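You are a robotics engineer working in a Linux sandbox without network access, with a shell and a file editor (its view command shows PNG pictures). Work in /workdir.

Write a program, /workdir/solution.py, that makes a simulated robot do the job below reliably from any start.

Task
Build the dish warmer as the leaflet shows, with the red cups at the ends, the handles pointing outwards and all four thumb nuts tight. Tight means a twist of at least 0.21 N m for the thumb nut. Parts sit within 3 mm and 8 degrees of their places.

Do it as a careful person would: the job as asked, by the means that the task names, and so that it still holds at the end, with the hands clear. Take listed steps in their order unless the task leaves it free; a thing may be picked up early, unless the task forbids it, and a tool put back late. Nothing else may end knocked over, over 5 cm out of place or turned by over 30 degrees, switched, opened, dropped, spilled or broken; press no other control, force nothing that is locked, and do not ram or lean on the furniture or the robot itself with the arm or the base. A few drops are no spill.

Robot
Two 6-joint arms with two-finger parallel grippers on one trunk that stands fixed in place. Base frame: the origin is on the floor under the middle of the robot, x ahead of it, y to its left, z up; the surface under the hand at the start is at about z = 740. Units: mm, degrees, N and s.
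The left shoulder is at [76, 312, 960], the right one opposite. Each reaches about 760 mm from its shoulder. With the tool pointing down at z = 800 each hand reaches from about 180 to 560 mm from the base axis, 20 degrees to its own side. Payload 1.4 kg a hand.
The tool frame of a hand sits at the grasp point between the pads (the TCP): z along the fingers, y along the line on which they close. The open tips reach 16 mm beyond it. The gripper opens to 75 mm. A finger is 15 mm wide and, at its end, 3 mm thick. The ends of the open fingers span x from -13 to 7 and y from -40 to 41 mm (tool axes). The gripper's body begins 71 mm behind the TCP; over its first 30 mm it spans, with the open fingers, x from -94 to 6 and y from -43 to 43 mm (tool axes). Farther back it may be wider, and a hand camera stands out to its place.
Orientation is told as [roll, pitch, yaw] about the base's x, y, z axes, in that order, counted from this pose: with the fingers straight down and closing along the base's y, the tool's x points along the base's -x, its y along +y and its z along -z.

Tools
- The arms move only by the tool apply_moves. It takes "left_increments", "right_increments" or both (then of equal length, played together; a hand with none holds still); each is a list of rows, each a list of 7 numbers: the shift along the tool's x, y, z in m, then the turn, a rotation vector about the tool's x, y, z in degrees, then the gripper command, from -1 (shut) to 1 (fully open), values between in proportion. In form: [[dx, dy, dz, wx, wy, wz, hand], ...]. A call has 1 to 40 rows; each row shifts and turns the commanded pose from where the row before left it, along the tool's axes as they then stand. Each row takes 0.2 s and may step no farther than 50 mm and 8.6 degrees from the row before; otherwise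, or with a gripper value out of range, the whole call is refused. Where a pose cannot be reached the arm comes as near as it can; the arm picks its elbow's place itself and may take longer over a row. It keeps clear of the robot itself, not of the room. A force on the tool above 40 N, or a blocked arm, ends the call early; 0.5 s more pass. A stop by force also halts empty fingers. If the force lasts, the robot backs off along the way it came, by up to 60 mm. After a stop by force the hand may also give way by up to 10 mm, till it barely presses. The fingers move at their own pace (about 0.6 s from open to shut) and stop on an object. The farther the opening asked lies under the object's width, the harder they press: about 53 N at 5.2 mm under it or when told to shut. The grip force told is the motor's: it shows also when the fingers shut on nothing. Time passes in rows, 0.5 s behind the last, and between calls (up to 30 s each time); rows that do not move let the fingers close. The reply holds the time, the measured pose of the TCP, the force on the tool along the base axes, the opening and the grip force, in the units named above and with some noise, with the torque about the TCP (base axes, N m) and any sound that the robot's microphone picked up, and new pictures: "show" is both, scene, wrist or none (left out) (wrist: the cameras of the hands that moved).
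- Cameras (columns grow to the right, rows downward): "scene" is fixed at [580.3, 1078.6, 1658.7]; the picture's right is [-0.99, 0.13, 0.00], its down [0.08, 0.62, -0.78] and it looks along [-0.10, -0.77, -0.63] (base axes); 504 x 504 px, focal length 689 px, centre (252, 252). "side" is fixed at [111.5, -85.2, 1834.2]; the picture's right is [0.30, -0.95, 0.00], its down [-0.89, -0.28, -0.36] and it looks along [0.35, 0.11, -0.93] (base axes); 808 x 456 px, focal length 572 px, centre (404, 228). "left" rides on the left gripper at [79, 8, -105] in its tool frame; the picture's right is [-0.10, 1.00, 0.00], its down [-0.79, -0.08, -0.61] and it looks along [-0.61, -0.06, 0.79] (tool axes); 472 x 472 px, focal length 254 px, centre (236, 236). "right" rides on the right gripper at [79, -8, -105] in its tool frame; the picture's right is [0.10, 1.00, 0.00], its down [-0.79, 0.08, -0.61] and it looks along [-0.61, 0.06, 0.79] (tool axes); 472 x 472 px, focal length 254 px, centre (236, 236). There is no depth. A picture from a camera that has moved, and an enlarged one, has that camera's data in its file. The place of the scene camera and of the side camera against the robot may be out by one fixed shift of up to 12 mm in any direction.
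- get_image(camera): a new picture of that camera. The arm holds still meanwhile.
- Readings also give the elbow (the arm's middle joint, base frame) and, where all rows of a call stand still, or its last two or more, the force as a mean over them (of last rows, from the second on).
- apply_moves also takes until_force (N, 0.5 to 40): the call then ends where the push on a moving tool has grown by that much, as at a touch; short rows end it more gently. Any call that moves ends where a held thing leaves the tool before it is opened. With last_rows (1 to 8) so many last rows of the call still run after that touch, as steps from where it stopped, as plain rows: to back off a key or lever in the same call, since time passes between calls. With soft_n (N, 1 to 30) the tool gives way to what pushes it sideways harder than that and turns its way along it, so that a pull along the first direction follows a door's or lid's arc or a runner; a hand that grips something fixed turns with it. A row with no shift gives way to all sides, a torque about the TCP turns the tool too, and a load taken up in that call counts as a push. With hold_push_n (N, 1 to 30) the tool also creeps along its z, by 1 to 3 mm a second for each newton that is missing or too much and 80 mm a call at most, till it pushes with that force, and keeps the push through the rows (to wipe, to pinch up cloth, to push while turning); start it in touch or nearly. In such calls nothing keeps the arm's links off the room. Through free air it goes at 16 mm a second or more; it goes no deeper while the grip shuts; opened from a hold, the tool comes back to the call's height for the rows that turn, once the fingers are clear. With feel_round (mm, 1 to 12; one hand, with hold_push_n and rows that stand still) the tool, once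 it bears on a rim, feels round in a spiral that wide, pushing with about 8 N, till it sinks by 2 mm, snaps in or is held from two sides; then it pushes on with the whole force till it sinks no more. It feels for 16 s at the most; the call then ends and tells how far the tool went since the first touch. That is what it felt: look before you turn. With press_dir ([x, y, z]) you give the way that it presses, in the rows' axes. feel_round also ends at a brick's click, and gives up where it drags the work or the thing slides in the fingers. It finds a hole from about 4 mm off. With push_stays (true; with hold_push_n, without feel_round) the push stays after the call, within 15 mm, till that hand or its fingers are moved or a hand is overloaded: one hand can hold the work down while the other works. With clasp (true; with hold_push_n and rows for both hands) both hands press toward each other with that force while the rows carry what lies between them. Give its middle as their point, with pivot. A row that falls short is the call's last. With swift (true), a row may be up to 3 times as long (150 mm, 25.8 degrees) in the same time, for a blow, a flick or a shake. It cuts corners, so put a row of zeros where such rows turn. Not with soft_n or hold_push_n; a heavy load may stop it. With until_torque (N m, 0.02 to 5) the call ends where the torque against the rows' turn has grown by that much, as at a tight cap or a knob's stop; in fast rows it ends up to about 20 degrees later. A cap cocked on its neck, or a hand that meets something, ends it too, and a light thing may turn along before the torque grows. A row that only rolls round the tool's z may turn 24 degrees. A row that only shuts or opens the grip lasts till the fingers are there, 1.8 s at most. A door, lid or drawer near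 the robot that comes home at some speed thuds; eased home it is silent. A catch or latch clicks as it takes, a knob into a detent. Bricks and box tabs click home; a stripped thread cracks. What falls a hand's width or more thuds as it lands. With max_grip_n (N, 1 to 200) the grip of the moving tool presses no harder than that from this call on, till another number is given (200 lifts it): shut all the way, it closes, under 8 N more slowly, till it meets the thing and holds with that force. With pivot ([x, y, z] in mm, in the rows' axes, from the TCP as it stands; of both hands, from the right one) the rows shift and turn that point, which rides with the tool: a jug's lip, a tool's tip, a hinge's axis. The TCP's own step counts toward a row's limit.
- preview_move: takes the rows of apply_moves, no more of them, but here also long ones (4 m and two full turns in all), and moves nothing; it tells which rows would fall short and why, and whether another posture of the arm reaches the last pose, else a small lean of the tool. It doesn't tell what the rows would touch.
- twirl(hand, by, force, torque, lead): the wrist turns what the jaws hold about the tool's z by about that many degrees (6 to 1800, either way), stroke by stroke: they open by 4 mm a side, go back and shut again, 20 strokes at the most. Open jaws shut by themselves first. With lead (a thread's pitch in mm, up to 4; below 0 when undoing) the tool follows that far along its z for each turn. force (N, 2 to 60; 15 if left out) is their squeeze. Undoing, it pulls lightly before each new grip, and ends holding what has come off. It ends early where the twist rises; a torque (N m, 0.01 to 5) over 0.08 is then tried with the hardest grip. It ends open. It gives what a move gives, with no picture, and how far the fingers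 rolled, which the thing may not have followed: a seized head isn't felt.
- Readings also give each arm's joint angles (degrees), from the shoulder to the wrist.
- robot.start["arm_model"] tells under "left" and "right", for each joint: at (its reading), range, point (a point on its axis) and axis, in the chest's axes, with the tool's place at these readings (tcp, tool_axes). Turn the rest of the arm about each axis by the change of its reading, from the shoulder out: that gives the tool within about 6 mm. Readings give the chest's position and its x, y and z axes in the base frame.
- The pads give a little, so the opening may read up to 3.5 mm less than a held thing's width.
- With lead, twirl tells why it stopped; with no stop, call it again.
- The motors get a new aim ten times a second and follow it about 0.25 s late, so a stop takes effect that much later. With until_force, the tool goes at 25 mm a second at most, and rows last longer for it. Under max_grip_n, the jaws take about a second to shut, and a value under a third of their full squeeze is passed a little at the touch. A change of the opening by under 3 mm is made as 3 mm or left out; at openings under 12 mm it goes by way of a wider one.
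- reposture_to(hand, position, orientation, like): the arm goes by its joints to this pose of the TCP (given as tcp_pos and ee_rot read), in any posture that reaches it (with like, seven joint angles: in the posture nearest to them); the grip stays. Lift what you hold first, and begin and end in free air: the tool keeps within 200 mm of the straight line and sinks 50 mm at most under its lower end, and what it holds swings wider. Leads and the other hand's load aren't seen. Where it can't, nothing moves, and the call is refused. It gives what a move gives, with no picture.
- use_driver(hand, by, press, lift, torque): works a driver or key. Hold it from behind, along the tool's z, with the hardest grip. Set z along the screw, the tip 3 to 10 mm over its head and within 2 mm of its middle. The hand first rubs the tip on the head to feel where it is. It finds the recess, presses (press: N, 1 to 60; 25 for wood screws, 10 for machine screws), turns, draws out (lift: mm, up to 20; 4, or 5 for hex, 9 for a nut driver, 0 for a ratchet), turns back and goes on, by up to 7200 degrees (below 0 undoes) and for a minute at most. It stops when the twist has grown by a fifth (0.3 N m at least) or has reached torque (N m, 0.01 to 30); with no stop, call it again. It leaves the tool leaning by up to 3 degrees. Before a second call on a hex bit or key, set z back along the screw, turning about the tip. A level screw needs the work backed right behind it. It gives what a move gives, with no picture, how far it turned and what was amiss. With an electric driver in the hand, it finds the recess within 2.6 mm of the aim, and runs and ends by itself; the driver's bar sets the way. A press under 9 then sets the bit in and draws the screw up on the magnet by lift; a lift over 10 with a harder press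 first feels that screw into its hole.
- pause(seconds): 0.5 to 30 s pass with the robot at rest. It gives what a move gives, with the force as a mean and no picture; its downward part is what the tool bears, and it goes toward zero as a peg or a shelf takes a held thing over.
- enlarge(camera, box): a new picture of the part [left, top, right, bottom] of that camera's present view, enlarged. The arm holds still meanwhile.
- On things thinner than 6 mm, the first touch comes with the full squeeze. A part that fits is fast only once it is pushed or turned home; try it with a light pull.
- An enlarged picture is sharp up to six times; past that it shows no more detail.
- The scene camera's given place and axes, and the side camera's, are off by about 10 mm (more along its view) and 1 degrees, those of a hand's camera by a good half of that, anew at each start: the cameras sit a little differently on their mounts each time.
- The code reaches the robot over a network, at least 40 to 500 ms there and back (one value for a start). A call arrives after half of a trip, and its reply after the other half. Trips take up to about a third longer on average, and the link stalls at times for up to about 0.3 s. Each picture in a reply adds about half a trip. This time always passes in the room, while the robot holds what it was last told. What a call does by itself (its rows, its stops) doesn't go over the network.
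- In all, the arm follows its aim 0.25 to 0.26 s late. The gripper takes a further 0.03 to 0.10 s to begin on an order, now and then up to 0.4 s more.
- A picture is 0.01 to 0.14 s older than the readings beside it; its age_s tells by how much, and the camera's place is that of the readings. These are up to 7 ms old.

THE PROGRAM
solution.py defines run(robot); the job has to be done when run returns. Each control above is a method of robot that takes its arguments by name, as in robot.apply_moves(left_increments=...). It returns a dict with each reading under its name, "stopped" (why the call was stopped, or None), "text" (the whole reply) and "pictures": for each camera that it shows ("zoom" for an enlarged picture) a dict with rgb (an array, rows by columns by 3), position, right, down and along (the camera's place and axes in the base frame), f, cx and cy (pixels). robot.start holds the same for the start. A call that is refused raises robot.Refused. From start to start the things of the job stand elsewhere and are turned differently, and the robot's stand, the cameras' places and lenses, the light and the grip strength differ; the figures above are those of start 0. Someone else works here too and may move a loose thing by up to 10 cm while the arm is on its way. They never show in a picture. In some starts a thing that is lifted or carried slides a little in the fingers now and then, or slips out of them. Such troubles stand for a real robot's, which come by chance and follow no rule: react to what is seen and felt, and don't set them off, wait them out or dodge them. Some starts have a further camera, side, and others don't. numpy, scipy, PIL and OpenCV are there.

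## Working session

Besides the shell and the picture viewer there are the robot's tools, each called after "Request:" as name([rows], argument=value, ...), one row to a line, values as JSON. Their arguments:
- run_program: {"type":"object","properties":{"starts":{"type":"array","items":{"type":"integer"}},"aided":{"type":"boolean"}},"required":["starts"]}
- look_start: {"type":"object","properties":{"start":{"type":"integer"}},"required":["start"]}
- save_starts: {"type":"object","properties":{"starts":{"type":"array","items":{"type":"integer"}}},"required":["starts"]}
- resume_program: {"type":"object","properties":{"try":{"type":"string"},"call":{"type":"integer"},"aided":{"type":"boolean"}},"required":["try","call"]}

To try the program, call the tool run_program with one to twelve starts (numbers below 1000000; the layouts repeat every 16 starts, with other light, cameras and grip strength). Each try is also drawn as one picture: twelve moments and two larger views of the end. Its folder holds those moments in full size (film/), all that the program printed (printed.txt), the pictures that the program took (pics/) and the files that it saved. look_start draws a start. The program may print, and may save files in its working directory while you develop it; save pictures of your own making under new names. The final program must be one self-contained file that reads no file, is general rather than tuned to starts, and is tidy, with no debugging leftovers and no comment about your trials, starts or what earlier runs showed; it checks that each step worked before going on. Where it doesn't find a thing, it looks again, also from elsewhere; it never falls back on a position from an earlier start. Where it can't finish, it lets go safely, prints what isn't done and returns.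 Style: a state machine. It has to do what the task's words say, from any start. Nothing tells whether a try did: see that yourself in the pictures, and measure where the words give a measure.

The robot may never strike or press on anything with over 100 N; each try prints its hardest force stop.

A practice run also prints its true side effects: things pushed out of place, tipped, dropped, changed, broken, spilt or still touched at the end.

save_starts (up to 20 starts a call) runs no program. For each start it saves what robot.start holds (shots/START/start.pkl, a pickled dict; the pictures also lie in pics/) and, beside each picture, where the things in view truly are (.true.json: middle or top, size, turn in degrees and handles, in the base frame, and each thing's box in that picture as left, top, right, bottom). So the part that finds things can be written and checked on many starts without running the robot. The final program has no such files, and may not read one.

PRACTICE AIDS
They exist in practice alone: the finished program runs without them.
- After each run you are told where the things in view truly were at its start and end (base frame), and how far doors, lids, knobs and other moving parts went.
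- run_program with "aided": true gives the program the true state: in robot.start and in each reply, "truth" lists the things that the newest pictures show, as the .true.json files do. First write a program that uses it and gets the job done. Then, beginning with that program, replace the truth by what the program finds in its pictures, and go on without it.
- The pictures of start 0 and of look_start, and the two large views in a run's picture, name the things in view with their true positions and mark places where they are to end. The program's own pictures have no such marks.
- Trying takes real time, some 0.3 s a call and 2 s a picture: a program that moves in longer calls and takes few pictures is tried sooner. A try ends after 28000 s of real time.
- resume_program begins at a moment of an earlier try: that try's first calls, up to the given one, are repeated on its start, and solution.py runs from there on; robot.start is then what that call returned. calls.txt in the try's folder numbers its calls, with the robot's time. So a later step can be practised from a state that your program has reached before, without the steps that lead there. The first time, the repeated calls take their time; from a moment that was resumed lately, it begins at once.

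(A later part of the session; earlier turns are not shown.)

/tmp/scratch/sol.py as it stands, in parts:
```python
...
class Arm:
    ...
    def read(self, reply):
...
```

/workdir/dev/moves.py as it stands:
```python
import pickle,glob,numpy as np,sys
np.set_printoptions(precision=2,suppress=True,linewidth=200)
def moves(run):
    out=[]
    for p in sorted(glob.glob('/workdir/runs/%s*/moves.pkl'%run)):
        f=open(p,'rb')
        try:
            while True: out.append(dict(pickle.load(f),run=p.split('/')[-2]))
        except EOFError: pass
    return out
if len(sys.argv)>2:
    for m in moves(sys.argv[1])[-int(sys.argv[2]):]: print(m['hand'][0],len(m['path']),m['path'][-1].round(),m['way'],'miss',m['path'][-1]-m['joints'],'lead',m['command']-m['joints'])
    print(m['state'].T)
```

View /tmp/v.png

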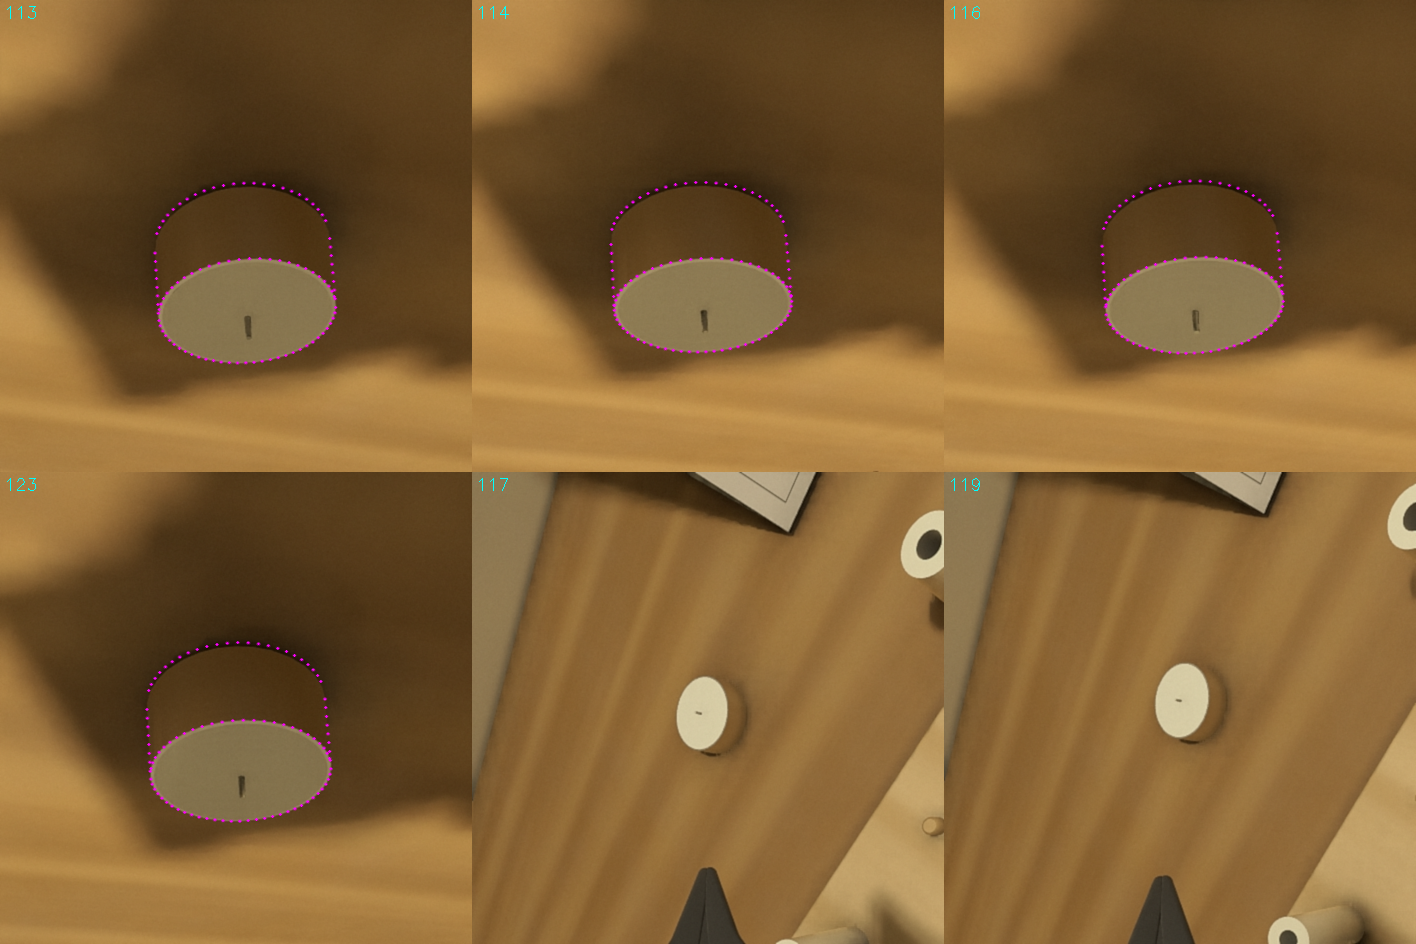

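```bash
cd /workdir; cat > /tmp/t.py <<'E'
import sys
exec(open('/workdir/dev/moves.py').read())
M=moves('0')
J=np.array([m['joints'] for m in M]); G=np.array([m['path'][-1] for m in M])
print(len(J),J.min(0),J.max(0))
for k in np.argsort(-G[:,1])[:25]: print(M[k]['run'],M[k]['hand'],M[k]['free'],J[k].round(1),(G[k]-J[k]).round(1))
E
python3 /tmp/t.py
```

```text
8271 [ -65.42  -34.83   20.02  -24.03   34.98 -117.27] [ 72.7   86.37 163.31  87.28 141.93 117.52]
036_start37 left False [ 15.4  84.8  22.7  29.5 100.2  -9.9] [-0.1 -0.2  2.3 -0.3 -0.1 -0. ]
036_start37 left False [ 15.4  83.   28.1  27.3 100.2  -9.9] [-0.   1.4 -2.8  1.8 -0.1 -0. ]
024_start21 left False [ 15.5  84.6  23.   30.1 100.    9.9] [-0.1 -0.4  3.1 -1.8  0.1 -0.2]
038_start92 left True [ -2.8  79.9  24.3  24.3 106.9 -16.4] [-0.1  4.1 -2.7  4.5  0.2  0. ]
038_start92 left True [ -2.6  79.9  25.7  23.5 106.8 -16.4] [-0.3  3.6 -3.2  4.8  0.2  0. ]
036_start37 left True [ 15.3  86.4  20.1  32.6 100.  -10. ] [ 0.  -3.   4.9 -2.3  0.2  0. ]
024_start21 left True [15.4 82.3 25.9 29.8 99.2  9.8] [-0.   0.9 -0.  -0.2  1.  -0. ]
022_start21 left False [18.1 83.7 20.7 40.4 99.9 13. ] [-0.3 -0.8  3.7 -1.5 -0.  -0.4]
024_start21 left False [ 15.4  81.6  31.4  25.3 100.    9.9] [-0.1  1.3 -1.1  0.2  0.1 -0.2]
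038_start92 left True [ -3.   79.9  27.8  23.8 106.8 -16. ] [-0.3  3.  -3.9  3.7  0.  -0.1]
027_start13 left False [ 71.3  81.4  20.   74.7  91.6 -16.6] [ 0.3  1.3 -0.1  0.4  0.4 -0.2]
036_start37 left False [ 15.3  82.2  30.   26.  100.2 -10. ] [-0.   0.4  0.2  0.  -0.   0.1]
022_start21 left True [17.7 83.7 20.9 42.1 98.7 13.1] [ 0.2 -1.3  2.3 -1.4  1.1 -0.5]
036_start37 left False [ 15.4  81.6  30.6  26.6 100.4  -9.9] [-0.1 -0.3 -0.7  0.4  0.1  0.1]
036_start37 left False [ 15.3  82.4  28.8  27.4 100.5  -9.9] [-0.1 -1.1  1.1 -0.4  0.   0.1]
038_start92 left False [ -3.4  80.2  30.6  21.1 103.6 -12.6] [-0.1  0.5  0.3  0.7  0.2 -0.1]
022_start21 left False [17.6 79.5 29.7 34.7 98.9 12.4] [0.  1.  0.9 0.5 0.8 0.1]
027_start13 left True [ 71.2  79.8  20.3  75.9  92.8 -17.2] [ 0.4  0.3 -0.3  1.6 -0.9  0.2]
038_start92 left True [ -3.4  79.5  32.   22.1 103.5 -12.6] [-0.1  0.3 -1.6  1.   0.3 -0.1]
038_start92 left False [ -3.5  79.4  33.9  19.8 103.7 -12.7] [-0.1  0.3 -0.2  0.   0.1  0. ]
038_start89 right False [ -17.    79.4   27.5   62.1   86.1 -102.1] [ 0.1 -0.1  0.4 -0.5  0.5  0.1]
036_start37 left False [-23.8  79.7  33.8  28.4  68.8  23.6] [ 0.  -0.6  1.6 -1.  -0.2  0. ]
038_start89 right True [ -17.    78.2   24.8   64.6   86.9 -102. ] [ 0.1  0.8  1.4 -1.  -0.3  0. ]
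022_start21 left False [17.7 77.9 33.  32.9 99.3 12.8] [-0.   0.7  1.6  0.2  0.4 -0.3]
024_start21 left False [-23.8  77.6  37.4  25.5  69.2 -23.1] [ 0.1  1.  -0.9  0.9  0.1 -0. ]
```

```bash
cd /workdir; f(){ sed -n $2,$3p runs/038_start$1/log.txt | grep -vE "in hand" | sed 's/lead \[[^]]*\]//' | cut -c1-150; echo ------; }; f 88 428 466; f 89 1505 1516; grep -h "out of reach" runs/038*/text.txt | cut -c1-420; f 89 610 621; f 92 1712 1724; f 88 1812 1826
```

```text
== CHOOSE call 250 t 525.40 cpu 41.99
  plan snuffer right 0.16 direct [ 536. -600.  760.] lean 30/30 put [307. -15. 775.]
== PICK call 250 t 525.40 cpu 42.24
    left 15 free miss [-4.07  3.57  1.21  1.41  0.13  0.41]  F [3.5, 2.5, 2.3] w 46.00
    right 9 free miss [-1.67  0.97 -0.63  0.03  0.43  0.23]  F [-8.0, 6.1, 0.7] w 37.60
    track snuffer sup 0.91 seen 1.00 [25.42 11.31  2.25 -0.69 -0.67  0.07] #114
SETBACK the snuffer is not where it was
== RECOVER call 253 t 534.50 cpu 42.33
    right 7 touch miss [ 1.44  1.15 -0.14 -0.01 -0.33  0.24]  F [-0.5, 1.1, -3.8] w 45.60
== CHOOSE call 258 t 542.70 cpu 42.34
== SEARCH call 258 t 542.70 cpu 42.34
    right 19 free miss [ 1.08  1.8   1.17  0.45 -0.13 -0.31]  F [-12.4, -1.5, -2.6] w 0.00
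  in seat 0.40 True [0. 0. 0. 0. 0. 0.]
  searched snuffer [(np.float64(0.7), array([ 561., -588.,  757.]), 0)]
    right 7 free miss [-0.9  -0.44 -0.36  0.11  0.37 -0.08]  F [7.1, -1.3, -1.6] w 0.00
  in seat 0.40 True [0. 0. 0. 0. 0. 0.]
  searched snuffer [(np.float64(0.8), array([ 562., -589.,  759.]), 1)]
== CHOOSE call 262 t 551.50 cpu 42.69
  plan snuffer right 0.22 direct [ 562. -589.  760.] lean 30/30 put [301.  -6. 775.]
== PICK call 262 t 551.50 cpu 42.92
    right 19 free miss [ 1.03 -0.51  2.37  0.1  -0.44  0.28]  F [-10.2, 4.3, -1.2] w 38.00
    track snuffer sup 0.83 seen 1.00 [ 0.29 -0.85  1.06 -0.62 -0.11 -0.  ] #117
    right 5 free miss [-1.06 -0.72  1.2  -0.12 -0.03 -0.02]  F [0.6, 0.2, 2.4] w 38.00
    right 2 touch miss [ 1.2   1.12  3.55 -0.18 -0.34  0.14]  F [-0.1, -0.8, 2.4] w 38.00
    right 1 touch miss [ 0.36 -0.28  4.77 -0.17 -0.34 -0.06]  F [-10.2, 5.0, 2.1] w 38.00
    right 2 touch miss [ 1.48  0.29  3.21 -0.18 -0.34  0.04]  F [-13.3, 5.4, 1.6] w 38.00
    gripped [21.2] 24
    right 6 free miss [-1.15 -0.81 -0.99  0.14  0.13 -0.11]  F [11.6, -6.1, -1.1] w 21.20
    track snuffer sup 0.89 seen 0.83 [ 0.74  2.54  1.43 -1.12 -0.2   0.04] #118
== FIT call 271 t 571.00 cpu 43.10
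    right 27 free miss [-1.99  0.24 -1.84  0.21  0.53  0.15]  F [0.9, 0.0, 1.7] w 21.20
    track snuffer sup 0.87 seen 0.80 [ 0.48 -0.19 -0.22  0.45 -0.07 -0.  ] #119
    track base sup 0.82 seen 0.37 [-0.69  0.24 -0.   -0.    0.45 -0.28] #120
    offset [-2.91 -4.5  36.14] tilt 0.75
    lowest 2
SETBACK an arm has fallen short of its way
== RECOVER call 274 t 580.40 cpu 43.20
------
    right 13 free miss [-0.37  0.92  0.95 -0.03 -0.26 -0.14]  F [3.2, 5.1, 0.3] w 46.00
    track thumb nut sup 0.72 seen 1.00 [ 0.2   0.41 -0.63  0.23  0.04 -0.01] #363
    nut height -0.80 in tool [ 0.68  0.38 15.05]
    right 21 touch miss [-1.84  0.91  3.27  0.56 -0.03  0.94]  F [3.3, 1.3, 2.2] w 26.80
    stroked 113.75 0.17 26.80 False
    right 13 free miss [-1.32  0.45  0.6  -0.17 -0.39 -0.65]  F [2.9, 4.6, -0.4] w 46.00
    track thumb nut sup 0.70 seen 1.00 [-0.41 -0.31 -1.52 -0.16  0.01  0.02] #364
    nut height -2.09 in tool [ 1.16  0.43 15.4 ]
    !! apply_moves stopped in row 8 (right hand): the torque grew by the amount asked; the commanded pose is now the measured one | right joints allow
SETBACK an arm has fallen short of its way
== RECOVER call 1028 t 2362.30 cpu 93.70
    right 7 touch miss [ 1.    1.29  2.    0.25 -0.26  0.21]  F [0.0, -0.5, -4.0] w 53.80
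------
274 apply_moves ["right hand out of reach, approached as far as the arm can: row 2 (row 2: the arm would meet the robot's body; short by 4.0 mm and 0.0 degrees)", "right joints allow a turn about the tool's z of: [10.0, 0.0]"]
1028 apply_moves ["right hand out of reach, approached as far as the arm can: row 1 (row 1: the arm can't take that pose from this posture; short by 0.0 mm and 3.0 degrees)", "right joints allow a turn about the tool's z of: [190.0, -60.0]"]
== CHOOSE call 365 t 820.10 cpu 68.03
  plan pillar left 0.09 direct [642. 214. 768.] lean 30/30 put [ 290. -145.  799.]
== PICK call 365 t 820.10 cpu 68.49
    left 11 free miss [ 3.65  9.42  4.59  0.28 -0.88  0.61]  F [-13.3, 2.6, -1.1] w 33.80
    track pillar sup 0.75 seen 1.00 [ 3.32 -0.84  0.68  0.36 -0.17 -0.  ] #171
    left 5 free miss [ 1.35  0.59  5.37 -0.4  -0.55  0.01]  F [2.0, 0.9, 2.8] w 33.80
    left 3 touch miss [ 0.26  1.84  3.78  0.04 -0.37  0.16]  F [0.2, 1.1, 1.7] w 33.80
    left 1 touch miss [ 0.07  2.06  5.39 -0.04 -0.27  0.21]  F [-7.9, 2.6, 1.4] w 33.80
    left 2 touch miss [ 2.37  1.94  7.72 -0.15 -0.86  0.05]  F [-6.4, 2.0, 1.9] w 33.80
    left 2 touch miss [-1.83  3.35 -0.9  -0.04 -0.17  0.11]  F [3.5, 0.2, 1.4] w 33.80
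SETBACK the fingers do not get down round the pillar
== RECOVER call 372 t 836.60 cpu 68.68
------
== CHOOSE call 1422 t 2691.20 cpu 156.26
  plan thumb nut right 0.37 direct [ 419. -158.  751.] lean 14/53 put [392. 179. 855.]
== PICK call 1422 t 2691.20 cpu 156.70
    left 11 free miss [0.01 0.29 0.81 0.32 0.31 0.02]  F [-4.0, -3.2, -3.3] w 46.20
    right 9 free miss [13.04  5.14 -1.3   0.56 -0.85 -0.56]  F [-9.4, -1.5, -0.3] w 41.60
    track thumb nut sup 0.81 seen 1.00 [ 0.31  0.81  0.27 -0.12  0.52 -0.11] #540
    right 5 free miss [13.43  0.68  0.6   0.03 -0.89 -1.06]  F [0.2, -0.5, 3.2] w 41.60
    right 3 touch miss [16.2   2.    8.39  0.7  -1.88 -0.89]  F [3.8, 0.8, -0.1] w 41.60
    right 5 touch miss [18.69  1.66  7.59  0.57 -2.06 -0.77]  F [8.8, -0.2, -0.3] w 41.60
    right 4 touch miss [20.19  2.36  9.2   0.71 -2.57 -0.7 ]  F [9.0, 1.2, 1.0] w 41.60
    right 4 touch miss [20.7   2.77 10.06  0.85 -3.09 -0.53]  F [8.1, 1.3, 3.0] w 41.60
SETBACK the fingers do not get down round the thumb nut
== RECOVER call 1430 t 2710.30 cpu 156.80
------
    stroked 113.15 0.16 26.40 False
    right 13 free miss [ 2.95 -1.32  2.24 -0.55 -0.43 -0.23]  F [2.2, 4.7, 0.6] w 46.40
    track thumb nut sup 0.72 seen 1.00 [ 0.13  0.45 -0.94  0.07  0.22 -0.02] #670
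    right 1 touch miss [ 0.96  0.34  2.08 -0.27 -0.11  0.24]  F [1.5, -0.5, 0.7] w 46.40
    right 1 touch miss [ 2.23  0.47  2.12 -0.05 -0.34  0.06]  F [2.3, 1.4, 0.5] w 46.40
    nut height -0.60 in tool [-1.47  1.31 14.78]
    !! apply_moves stopped in row 12 (right hand): the held thing left the tool; the commanded pose is now the measured one | right joints allow a tur
    stroked -2.23 0.02 46.20 True
    right 7 free miss [-0.67  1.05  0.75 -0.02 -0.19 -0.45]  F [2.3, 4.9, -0.9] w 46.20
    track thumb nut sup 0.74 seen 1.00 [-0.99 -0.12 -0.   -0.07 -0.02  0.02] #671
    nut height -0.39 in tool [ 0.46  1.21 14.04]
    right 1 touch miss [-0.19  1.03  1.92  0.05 -0.11  1.94]  F [-4.8, -5.6, 1.4] w 26.20
    wrench moved 2.2 twist 0.45 w 26.20 59.80
    right 1 touch miss [-0.06  0.72  2.1  -0.2   0.18  2.52]  F [-5.5, -5.9, 1.1] w 26.00
    wrench moved 1.4 twist 0.53 w 26.00 59.50
------
```

```bash
cd /workdir; wc -l dev/src/*; sed -n 1,330p dev/src/70_job.py
```

```text
   104 dev/src/10_math.py
   176 dev/src/20_shape.py
   123 dev/src/25_parts.py
    37 dev/src/27_hand.py
   215 dev/src/30_view.py
   117 dev/src/33_kinds.py
   177 dev/src/35_find.py
   287 dev/src/40_arm.py
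    56 dev/src/45_calib.py
    56 dev/src/50_move.py
   294 dev/src/60_plan.py
   718 dev/src/70_job.py
  2360 total


# ---------------------------------------------------------------- the job

class State(Enum):
    CALIBRATE = auto()
    SURVEY = auto()
    SEARCH = auto()
    CHOOSE = auto()
    SHIFT = auto()
    PICK = auto()
    LIFT_GRID = auto()
    SET_DOWN = auto()
    FIT = auto()
    TIGHTEN = auto()
    CHECK = auto()
    RECOVER = auto()
    GIVE_UP = auto()
    DONE = auto()


# Poses of the left hand as x, y, height, yaw and forward tilt; the right hand mirrors them.
PARK = (260, 430, 250, 10, 0)
LOOKOUTS = [(340, 170, 290, -40, 12), (300, 120, 280, -75, 0), (380, 280, 280, 0, 15)]
SURVEYS = [(400, 240, 270, 8, 24), (390, 440, 250, -12, 16), (300, 330, 270, 0, -3),
           (440, 150, 230, 35, 20), (440, 500, 220, -40, 20), (290, 130, 260, -25, 0),
           (270, 450, 250, 15, -10), (480, 330, 200, 0, 20)]
TILES = ((0, 0, 256, 256), (216, 0, 472, 256))

LEVELS = (0.0, PLATE, 35.0, 80.0)    # heights at which a thing may have come to rest
PATIENCE = 8                         # setbacks that are borne for one part
ELBOW_ROOM = 20.0                    # what the base wants round it where it is worked on
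SURE = 0.63                          # the merit from which a find is believed

PECKS = [(9, 0), (12, 2.5), (14, 3), (16, 3.5), (12, 4.5), (18, 3), (20, 4), (14, 5), (20, 4)]

STROKES = 16     # more than a nut needs
TIGHT = 0.48     # N m as the wrist reads it, with its own friction

ROUGH = spread(5, 3, 3, 3)         # between what was seen from afar and what is seen close by
MOVED = spread(25, 5, 8, 25)
NUDGED = spread(3, 0.5, 0.2, 1.5)
PUSHED = spread(14, 1, 0.3, 5)
CREEP = spread(0.4, 0.4, 0.15, 0.15)
SLIP = spread(0.15, 0.15, 0.5, 0.5)
SLID = spread(4, 4, 8, 8)


def over(arm, x, y, height, yaw, tilt):
    return pose([x, y * arm.side, TABLE + height], rot(yaw * arm.side * Z) @ rot(-tilt * Y) @ DOWN)


def levelled(thing):
    """The pose of a thing with a slight lean, which only the errors of sight give it, taken out."""
    axis = thing.frame[:3, 2]
    for wanted in (Z, -Z, unit(axis * [1, 1, 0])):
        if angle(axis, wanted) < (6 if thing.kind.round else 2.5):
            return pose(thing.frame[:3, 3], rot(swing(axis, wanted)) @ thing.frame[:3, :3])
    return thing.frame


class Job:
    def __init__(self, robot):
        self.rig = Rig(robot)
        self.arms = list(self.rig.arms.values())
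        self.base, self.loose = None, []
        self.todo, self.filled = seats(), []
        self.bases = {}    # the base as each hand's camera sees it from where it is
        self.plan = None
        self.fitter = None  # the arm that has let go of the last part
        self.lost = None   # a thing that has to be looked for, where it was last known to be
        self.origin = None  # where the thing in both hands was taken from
        self.setbacks = self.relays = 0    # how often the next part has failed, and been set down
        self.onward = State.CALIBRATE      # where to go on after a setback
        self.troubles = Setback, robot.Refused, ArithmeticError, ValueError, cv2.error

    # ---- what stands where

    def seated(self, base=None):
        return [Thing(seat.kind, (base or self.base).frame @ seat.frame) for seat in self.filled]

    def solids(self, without=None):
        things = [thing for thing in [self.base, *self.loose] if thing and thing is not without]
        riders = self.seated() if without is not self.base else []
        return np.concatenate([solids_of(things + riders), WALLS])

    def screens(self, without=None):
        return solids_of(thing for thing in [self.base, *self.seated(), *self.loose]
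                         if thing is not without and thing.kind not in BOARDS)

    def over_base(self, thing, margin=15):
        return (abs(place(inv(self.base.frame), thing.frame[:3, 3])[:2]) - (165, 65) < margin).all()

    def settle(self, thing):
        """Sets a thing that was seen a little over or under its support down on it."""
        thing.frame = levelled(thing)
        boards = solids_of(other for other in self.loose if other.kind in BOARDS and other is not thing)
        flat = min(angle(thing.frame[:3, 2], Z) % 90, -angle(thing.frame[:3, 2], Z) % 90) < 0.1
        middle = np.r_[thing.skin.mean(0)[:2], TABLE + 4][None]
        floor = TABLE + (8 if flat and clearance(middle, 0, boards, 1, -np.inf)[0] < 0 else 0)
        height = thing.skin[:, 2].min() - floor
        if -12 < height < 5:
            thing.frame = shifted(thing.frame, -height * Z)

    # ---- going places

    def go(self, arm, joints):
        self.rig.follow({arm: free_path(arm, joints, self.solids())})

    def park(self, arm):
        joints = arm.joints_for(over(arm, *PARK))
        if abs(joints - arm.joints).max() > 8:
            self.go(arm, joints)

    def travel(self, arm, tool):
        for other in self.arms:
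            if other is not arm:
                self.park(other)
        self.go(arm, arm.joints_for(tool))

    # ---- calibration

    def calibrate(self):
        calibration = Calibration(self.arms)
        for arm in self.arms:
            self.rig.anchor(arm)
            self.go(arm, arm.joints_for(over(arm, *PARK)))
            for opening in (49, 30):
                self.rig.jaws({arm: opening})
                view = self.rig.look(arm, box=(116, 170, 356, 410))
                view.camera, view.screens = arm.given_mount, NOTHING
                fitted = best_fit(view, finger_outline(arm.opening), np.eye(4), spread(7, 7, 0.6, 0.6), searches=4)
                log('fingers', fitted.support, fitted.frame[:3, 3])  #dev
                if fitted.support > 0.6:
                    calibration.add_fingers(arm, fitted)
            arm.jaws = 0
        calibration.solve()
        for arm in self.arms:
            self.find_base(arm, calibration)
            postures = viewpoints(arm, self.base.frame[:3, 3], (260, 400), (45, 85), 170)
            for joints in varied(postures, 7, [arm.joints]):
                self.go(arm, joints)
                self.sight_base(arm, self.rig.look(arm, self.base.skin, 10), calibration)
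            if len(calibration.sightings[arm]) < 5:
                raise Setback("the base could not be made out")
        log('base', self.base.frame[:3, 3], heading(self.base.frame), 'rms', float(np.sqrt(np.mean(calibration.residuals(np.concatenate([arm.errors for arm in self.arms] + calibration.places)) ** 2))), *[arm.errors for arm in self.arms])  #dev
        self.onward = State.SURVEY
        return State.SURVEY

    def find_base(self, arm, calibration):
        for lookout in LOOKOUTS:
            self.travel(arm, over(arm, *lookout))
            view = self.rig.look(arm)
            guesses = scan(view, BASE)[:4]
            guesses += [guess @ pose((0, 24, 0)) @ spin(180) for guess in guesses[:2]]
            fits = [best_fit(view, BASE.shape, guess, spread(10, 12, 3, 3)) for guess in guesses]
            fitted = max(fits, key=lambda fitted: fitted.merit, default=None)
            log('find base', [(round(f.support, 2), round(f.seen, 2)) for f in fits], fitted and shot(view, BASE, fitted.frame))  #dev
            if fitted and fitted.support > 0.6 and fitted.seen > 0.5:
                if not calibration.places:
                    calibration.add_place(fitted.frame)
                calibration.add_sighting(arm, view, fitted)
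                self.base = Thing(BASE, calibration.solve(), SLACK)
                return
        raise Setback("the base was not found")

    def sight_base(self, arm, view, calibration):
        for size in (1, 2, 3):
            doubt = about(view.eye, self.base.frame, spread(5, 5, 1.2, 1.2) * size ** 2)
            fitted = best_fit(view, BASE.shape, self.base.frame, doubt, searches=3)
            log('  sight', size, 'sup %.2f seen %.2f' % (fitted.support, fitted.seen), gap(self.base.frame, fitted.frame))  #dev
            if fitted.support > 0.62:
                calibration.add_sighting(arm, view, fitted)
                self.base.frame = calibration.solve()
                return

    # ---- finding the parts

    def missing(self, kind):
        """How many things of a kind are neither seated nor surely known to lie somewhere."""
        return kind.count - sum(seat.kind is kind for seat in self.filled) - sum(
            thing.kind is kind and thing.merit > SURE for thing in self.loose)

    def survey(self):
        views = []
        for round_, lookouts in enumerate((SURVEYS[:3], SURVEYS[3:6], SURVEYS[6:])):
            for arm in self.arms[::1 if round_ % 2 else -1]:
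                arm.jaws = 0
                for lookout in lookouts:
                    self.travel(arm, over(arm, *lookout))
                    views += [self.rig.look(arm, box=box) for box in TILES]
                    shot(views[-2], tag='survey'); shot(views[-1], tag='survey')  #dev
            kinds = [kind for kind in PARTS + BOARDS if self.missing(kind)]
            self.loose = [thing for thing in self.loose if thing.kind not in kinds or thing.merit > SURE]
            found = identify(views, kinds, [self.base, *self.seated(), *self.loose])
            self.loose += found
            for thing in sorted(found, key=lambda thing: thing.kind not in BOARDS):
                self.settle(thing)
                log('  found', thing.kind.name, thing.merit, thing.frame[:3, 3].round(), 'tilt %.0f head %.0f' % (angle(thing.frame[:3, 2], Z), heading(thing.frame)))  #dev
            if not any(self.missing(kind) for kind in PARTS):
                break
        self.onward = State.CHOOSE
        return State.CHOOSE

    def search(self):
        """Looks for a lost thing round the place where it was last known to be."""
        lost = self.lost
        self.lose(lost)
        self.lost = None
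        spot, views = np.r_[lost.frame[:2, 3], TABLE + 15], []
        arm = self.arms[0 if spot[1] > 0 else 1]
        arm.jaws = 0
        kind, size = lost.kind, np.ptp(lost.kind.shape.skin) / 2
        levels = LEVELS if lost is not self.base and self.over_base(lost, 100) else LEVELS[:1]
        if lost is self.base:
            kind = replace(BASE, shape=BASE.shape.carrying(self.seated(Thing(BASE, np.eye(4)))))
        postures = viewpoints(arm, spot, (240 + size / 2, 400), (42, 85), 150)
        for joints in varied(postures, 4, [arm.joints]):
            self.travel(arm, arm.tool_at(joints))
            views.append(self.rig.look(arm, spot[None], 120 + size))
            shot(views[-1], tag='search')  #dev
            known = self.loose if lost is self.base else [self.base, *self.seated(), *self.loose]
            found = self.in_seat(views, kind) or identify(views, [kind], known, levels)
            log('  searched', lost.kind.name, [(round(t.merit, 2), t.frame[:3, 3].round(), round(angle(t.frame[:3, 2], Z))) for t in found])  #dev
            if len(views) > 1 and found and found[0].merit > SURE:
                self.settle(found[0])
                if lost is self.base:
                    self.base = replace(found[0], kind=BASE)
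                else:
                    self.loose.append(found[0])
                return State.CHOOSE
        return State.SURVEY

    def in_seat(self, views, kind):
        """The part for the next seat, as a list of one, if the views show it to be there after all."""
        seat = self.todo[0]
        if kind is not seat.kind:
            return []
        part = Thing(kind, shifted(self.base.frame @ seat.frame, seat.thread * Z), spread(2, 3, 3, 1))
        part.weigh(views, self.screens())
        log('  in seat', part.merit, seat.holds(part, self.base), gap(kind.nearest(self.base.frame @ seat.frame, part.frame), part.frame))  #dev
        return [part] if part.merit > SURE and seat.holds(part, self.base) else []

    # ---- what to do next

    def choose(self):
        if not self.todo:
            for arm in self.arms:
                self.park(arm)
            return State.DONE
        if len(self.filled) >= DEV.get('stop', 99): return State.DONE  #dev
        if self.lost:
            return State.SEARCH
        for arm in self.holders():
            self.plan = plan_down(arm, self.solids())
            return State.SET_DOWN
        x, y = self.base.frame[:2, 3]
        if not (310 < x < 390 and abs(y) < 60 and abs(abs(heading(self.base.frame)) - 90) < 15):
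            return State.SHIFT
        seat = self.todo[0]
        things = [thing for thing in self.loose if thing.kind is seat.kind]
        if not things:
            self.lost = Thing(seat.kind, self.base.frame @ seat.frame)
            raise Setback(f"no {seat.kind.name} is in sight")
        for thing in things:
            if seat.holds(thing, self.base):
                return State.TIGHTEN if seat.thread else self.next_seat(thing)
        if seat.kind is GRID:
            return State.LIFT_GRID
        things = [thing for thing in things if self.over_base(thing)] or things
        detour = 0.15 * (1 + self.relays)
        return self.start(plan_part(self.arms, things, seat, self.base, self.solids, detour))

    def start(self, plan):
        log('  plan', plan.thing.kind.name, plan.arm.hand, plan.risk, 'direct' if plan.rest is None else 'relay', plan.thing.frame[:3, 3].round(), 'lean %.0f/%.0f' % (angle(plan.pick[:3, 2], -Z), angle(plan.put[:3, 2], -Z)), 'put', plan.put[:3, 3].round())  #dev
        if not np.isfinite(plan.risk):
            self.lose(plan.thing)
            raise Setback(f"the {plan.thing.kind.name} cannot be reached")
        self.plan = plan
        return State.PICK

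    def next_seat(self, part):
        self.loose.remove(part)
        self.filled.append(self.todo.pop(0))
        self.setbacks = self.relays = 0
        for arm in self.arms:
            arm.mishaps = []
        return State.CHOOSE

    def lose(self, thing):
        self.lost = thing
        if thing in self.loose:
            self.loose.remove(thing)

    # ---- taking things

    def inspect(self, arm, thing, tool):
        """The thing as the hand's camera sees it, from where it waits to go down to the tool pose."""
        seen = replace(thing, doubt=ROUGH * (0.3 if thing.kind.weight else 1))
        view = self.rig.look(arm, thing.skin if thing.kind.round else tool[None, :3, 3],
                             30 if thing.kind.round else 130)
        found = seen.track(view, self.screens(thing), CREEP, MOVED, least=0.6)
        seen.frame = levelled(seen)
        if not (found and close(tool, seen.frame @ inv(thing.frame) @ tool, 14, 12)):
            self.lose(thing)
            raise Setback(f"the {thing.kind.name} is not where it was")
        return seen

    def take(self, thing, tools, width):
        """Brings the open hands down round a thing and shuts them on it."""
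        grasps = {arm: inv(thing.frame) @ tool for arm, tool in tools.items()}
        for second, (arm, tool) in enumerate(tools.items()):
            arm.jaws = min(width + SPARE, 75)
            if second:
                self.go(arm, arm.joints_for(backed_off(tool)))
            else:
                self.travel(arm, backed_off(tool))
        seen = {arm: self.inspect(arm, thing, tool) for arm, tool in tools.items()}
        tools = {arm: seen[arm].frame @ grasps[arm] for arm in tools}
        self.rig.glide({arm: shifted(tool, np.outer([22, 10], Z)) for arm, tool in tools.items()})
        self.lost = thing
        if not self.rig.home_in(tools):
            raise Setback(f"the fingers do not get down round the {thing.kind.name}")
        self.rig.jaws(dict.fromkeys(tools, 0))
        log('    gripped', [arm.opening for arm in tools], width)  #dev
        if any(not -5 < arm.opening - width < 3 for arm in tools):
            raise Setback(f"the fingers have missed the {thing.kind.name}")
        for arm in tools:
            arm.load = replace(seen[arm], doubt=spread(2, 1.5, *[3 if len(tools) == 1 else 1] * 2))
            arm.burden = thing.kind.weight / len(tools)
```

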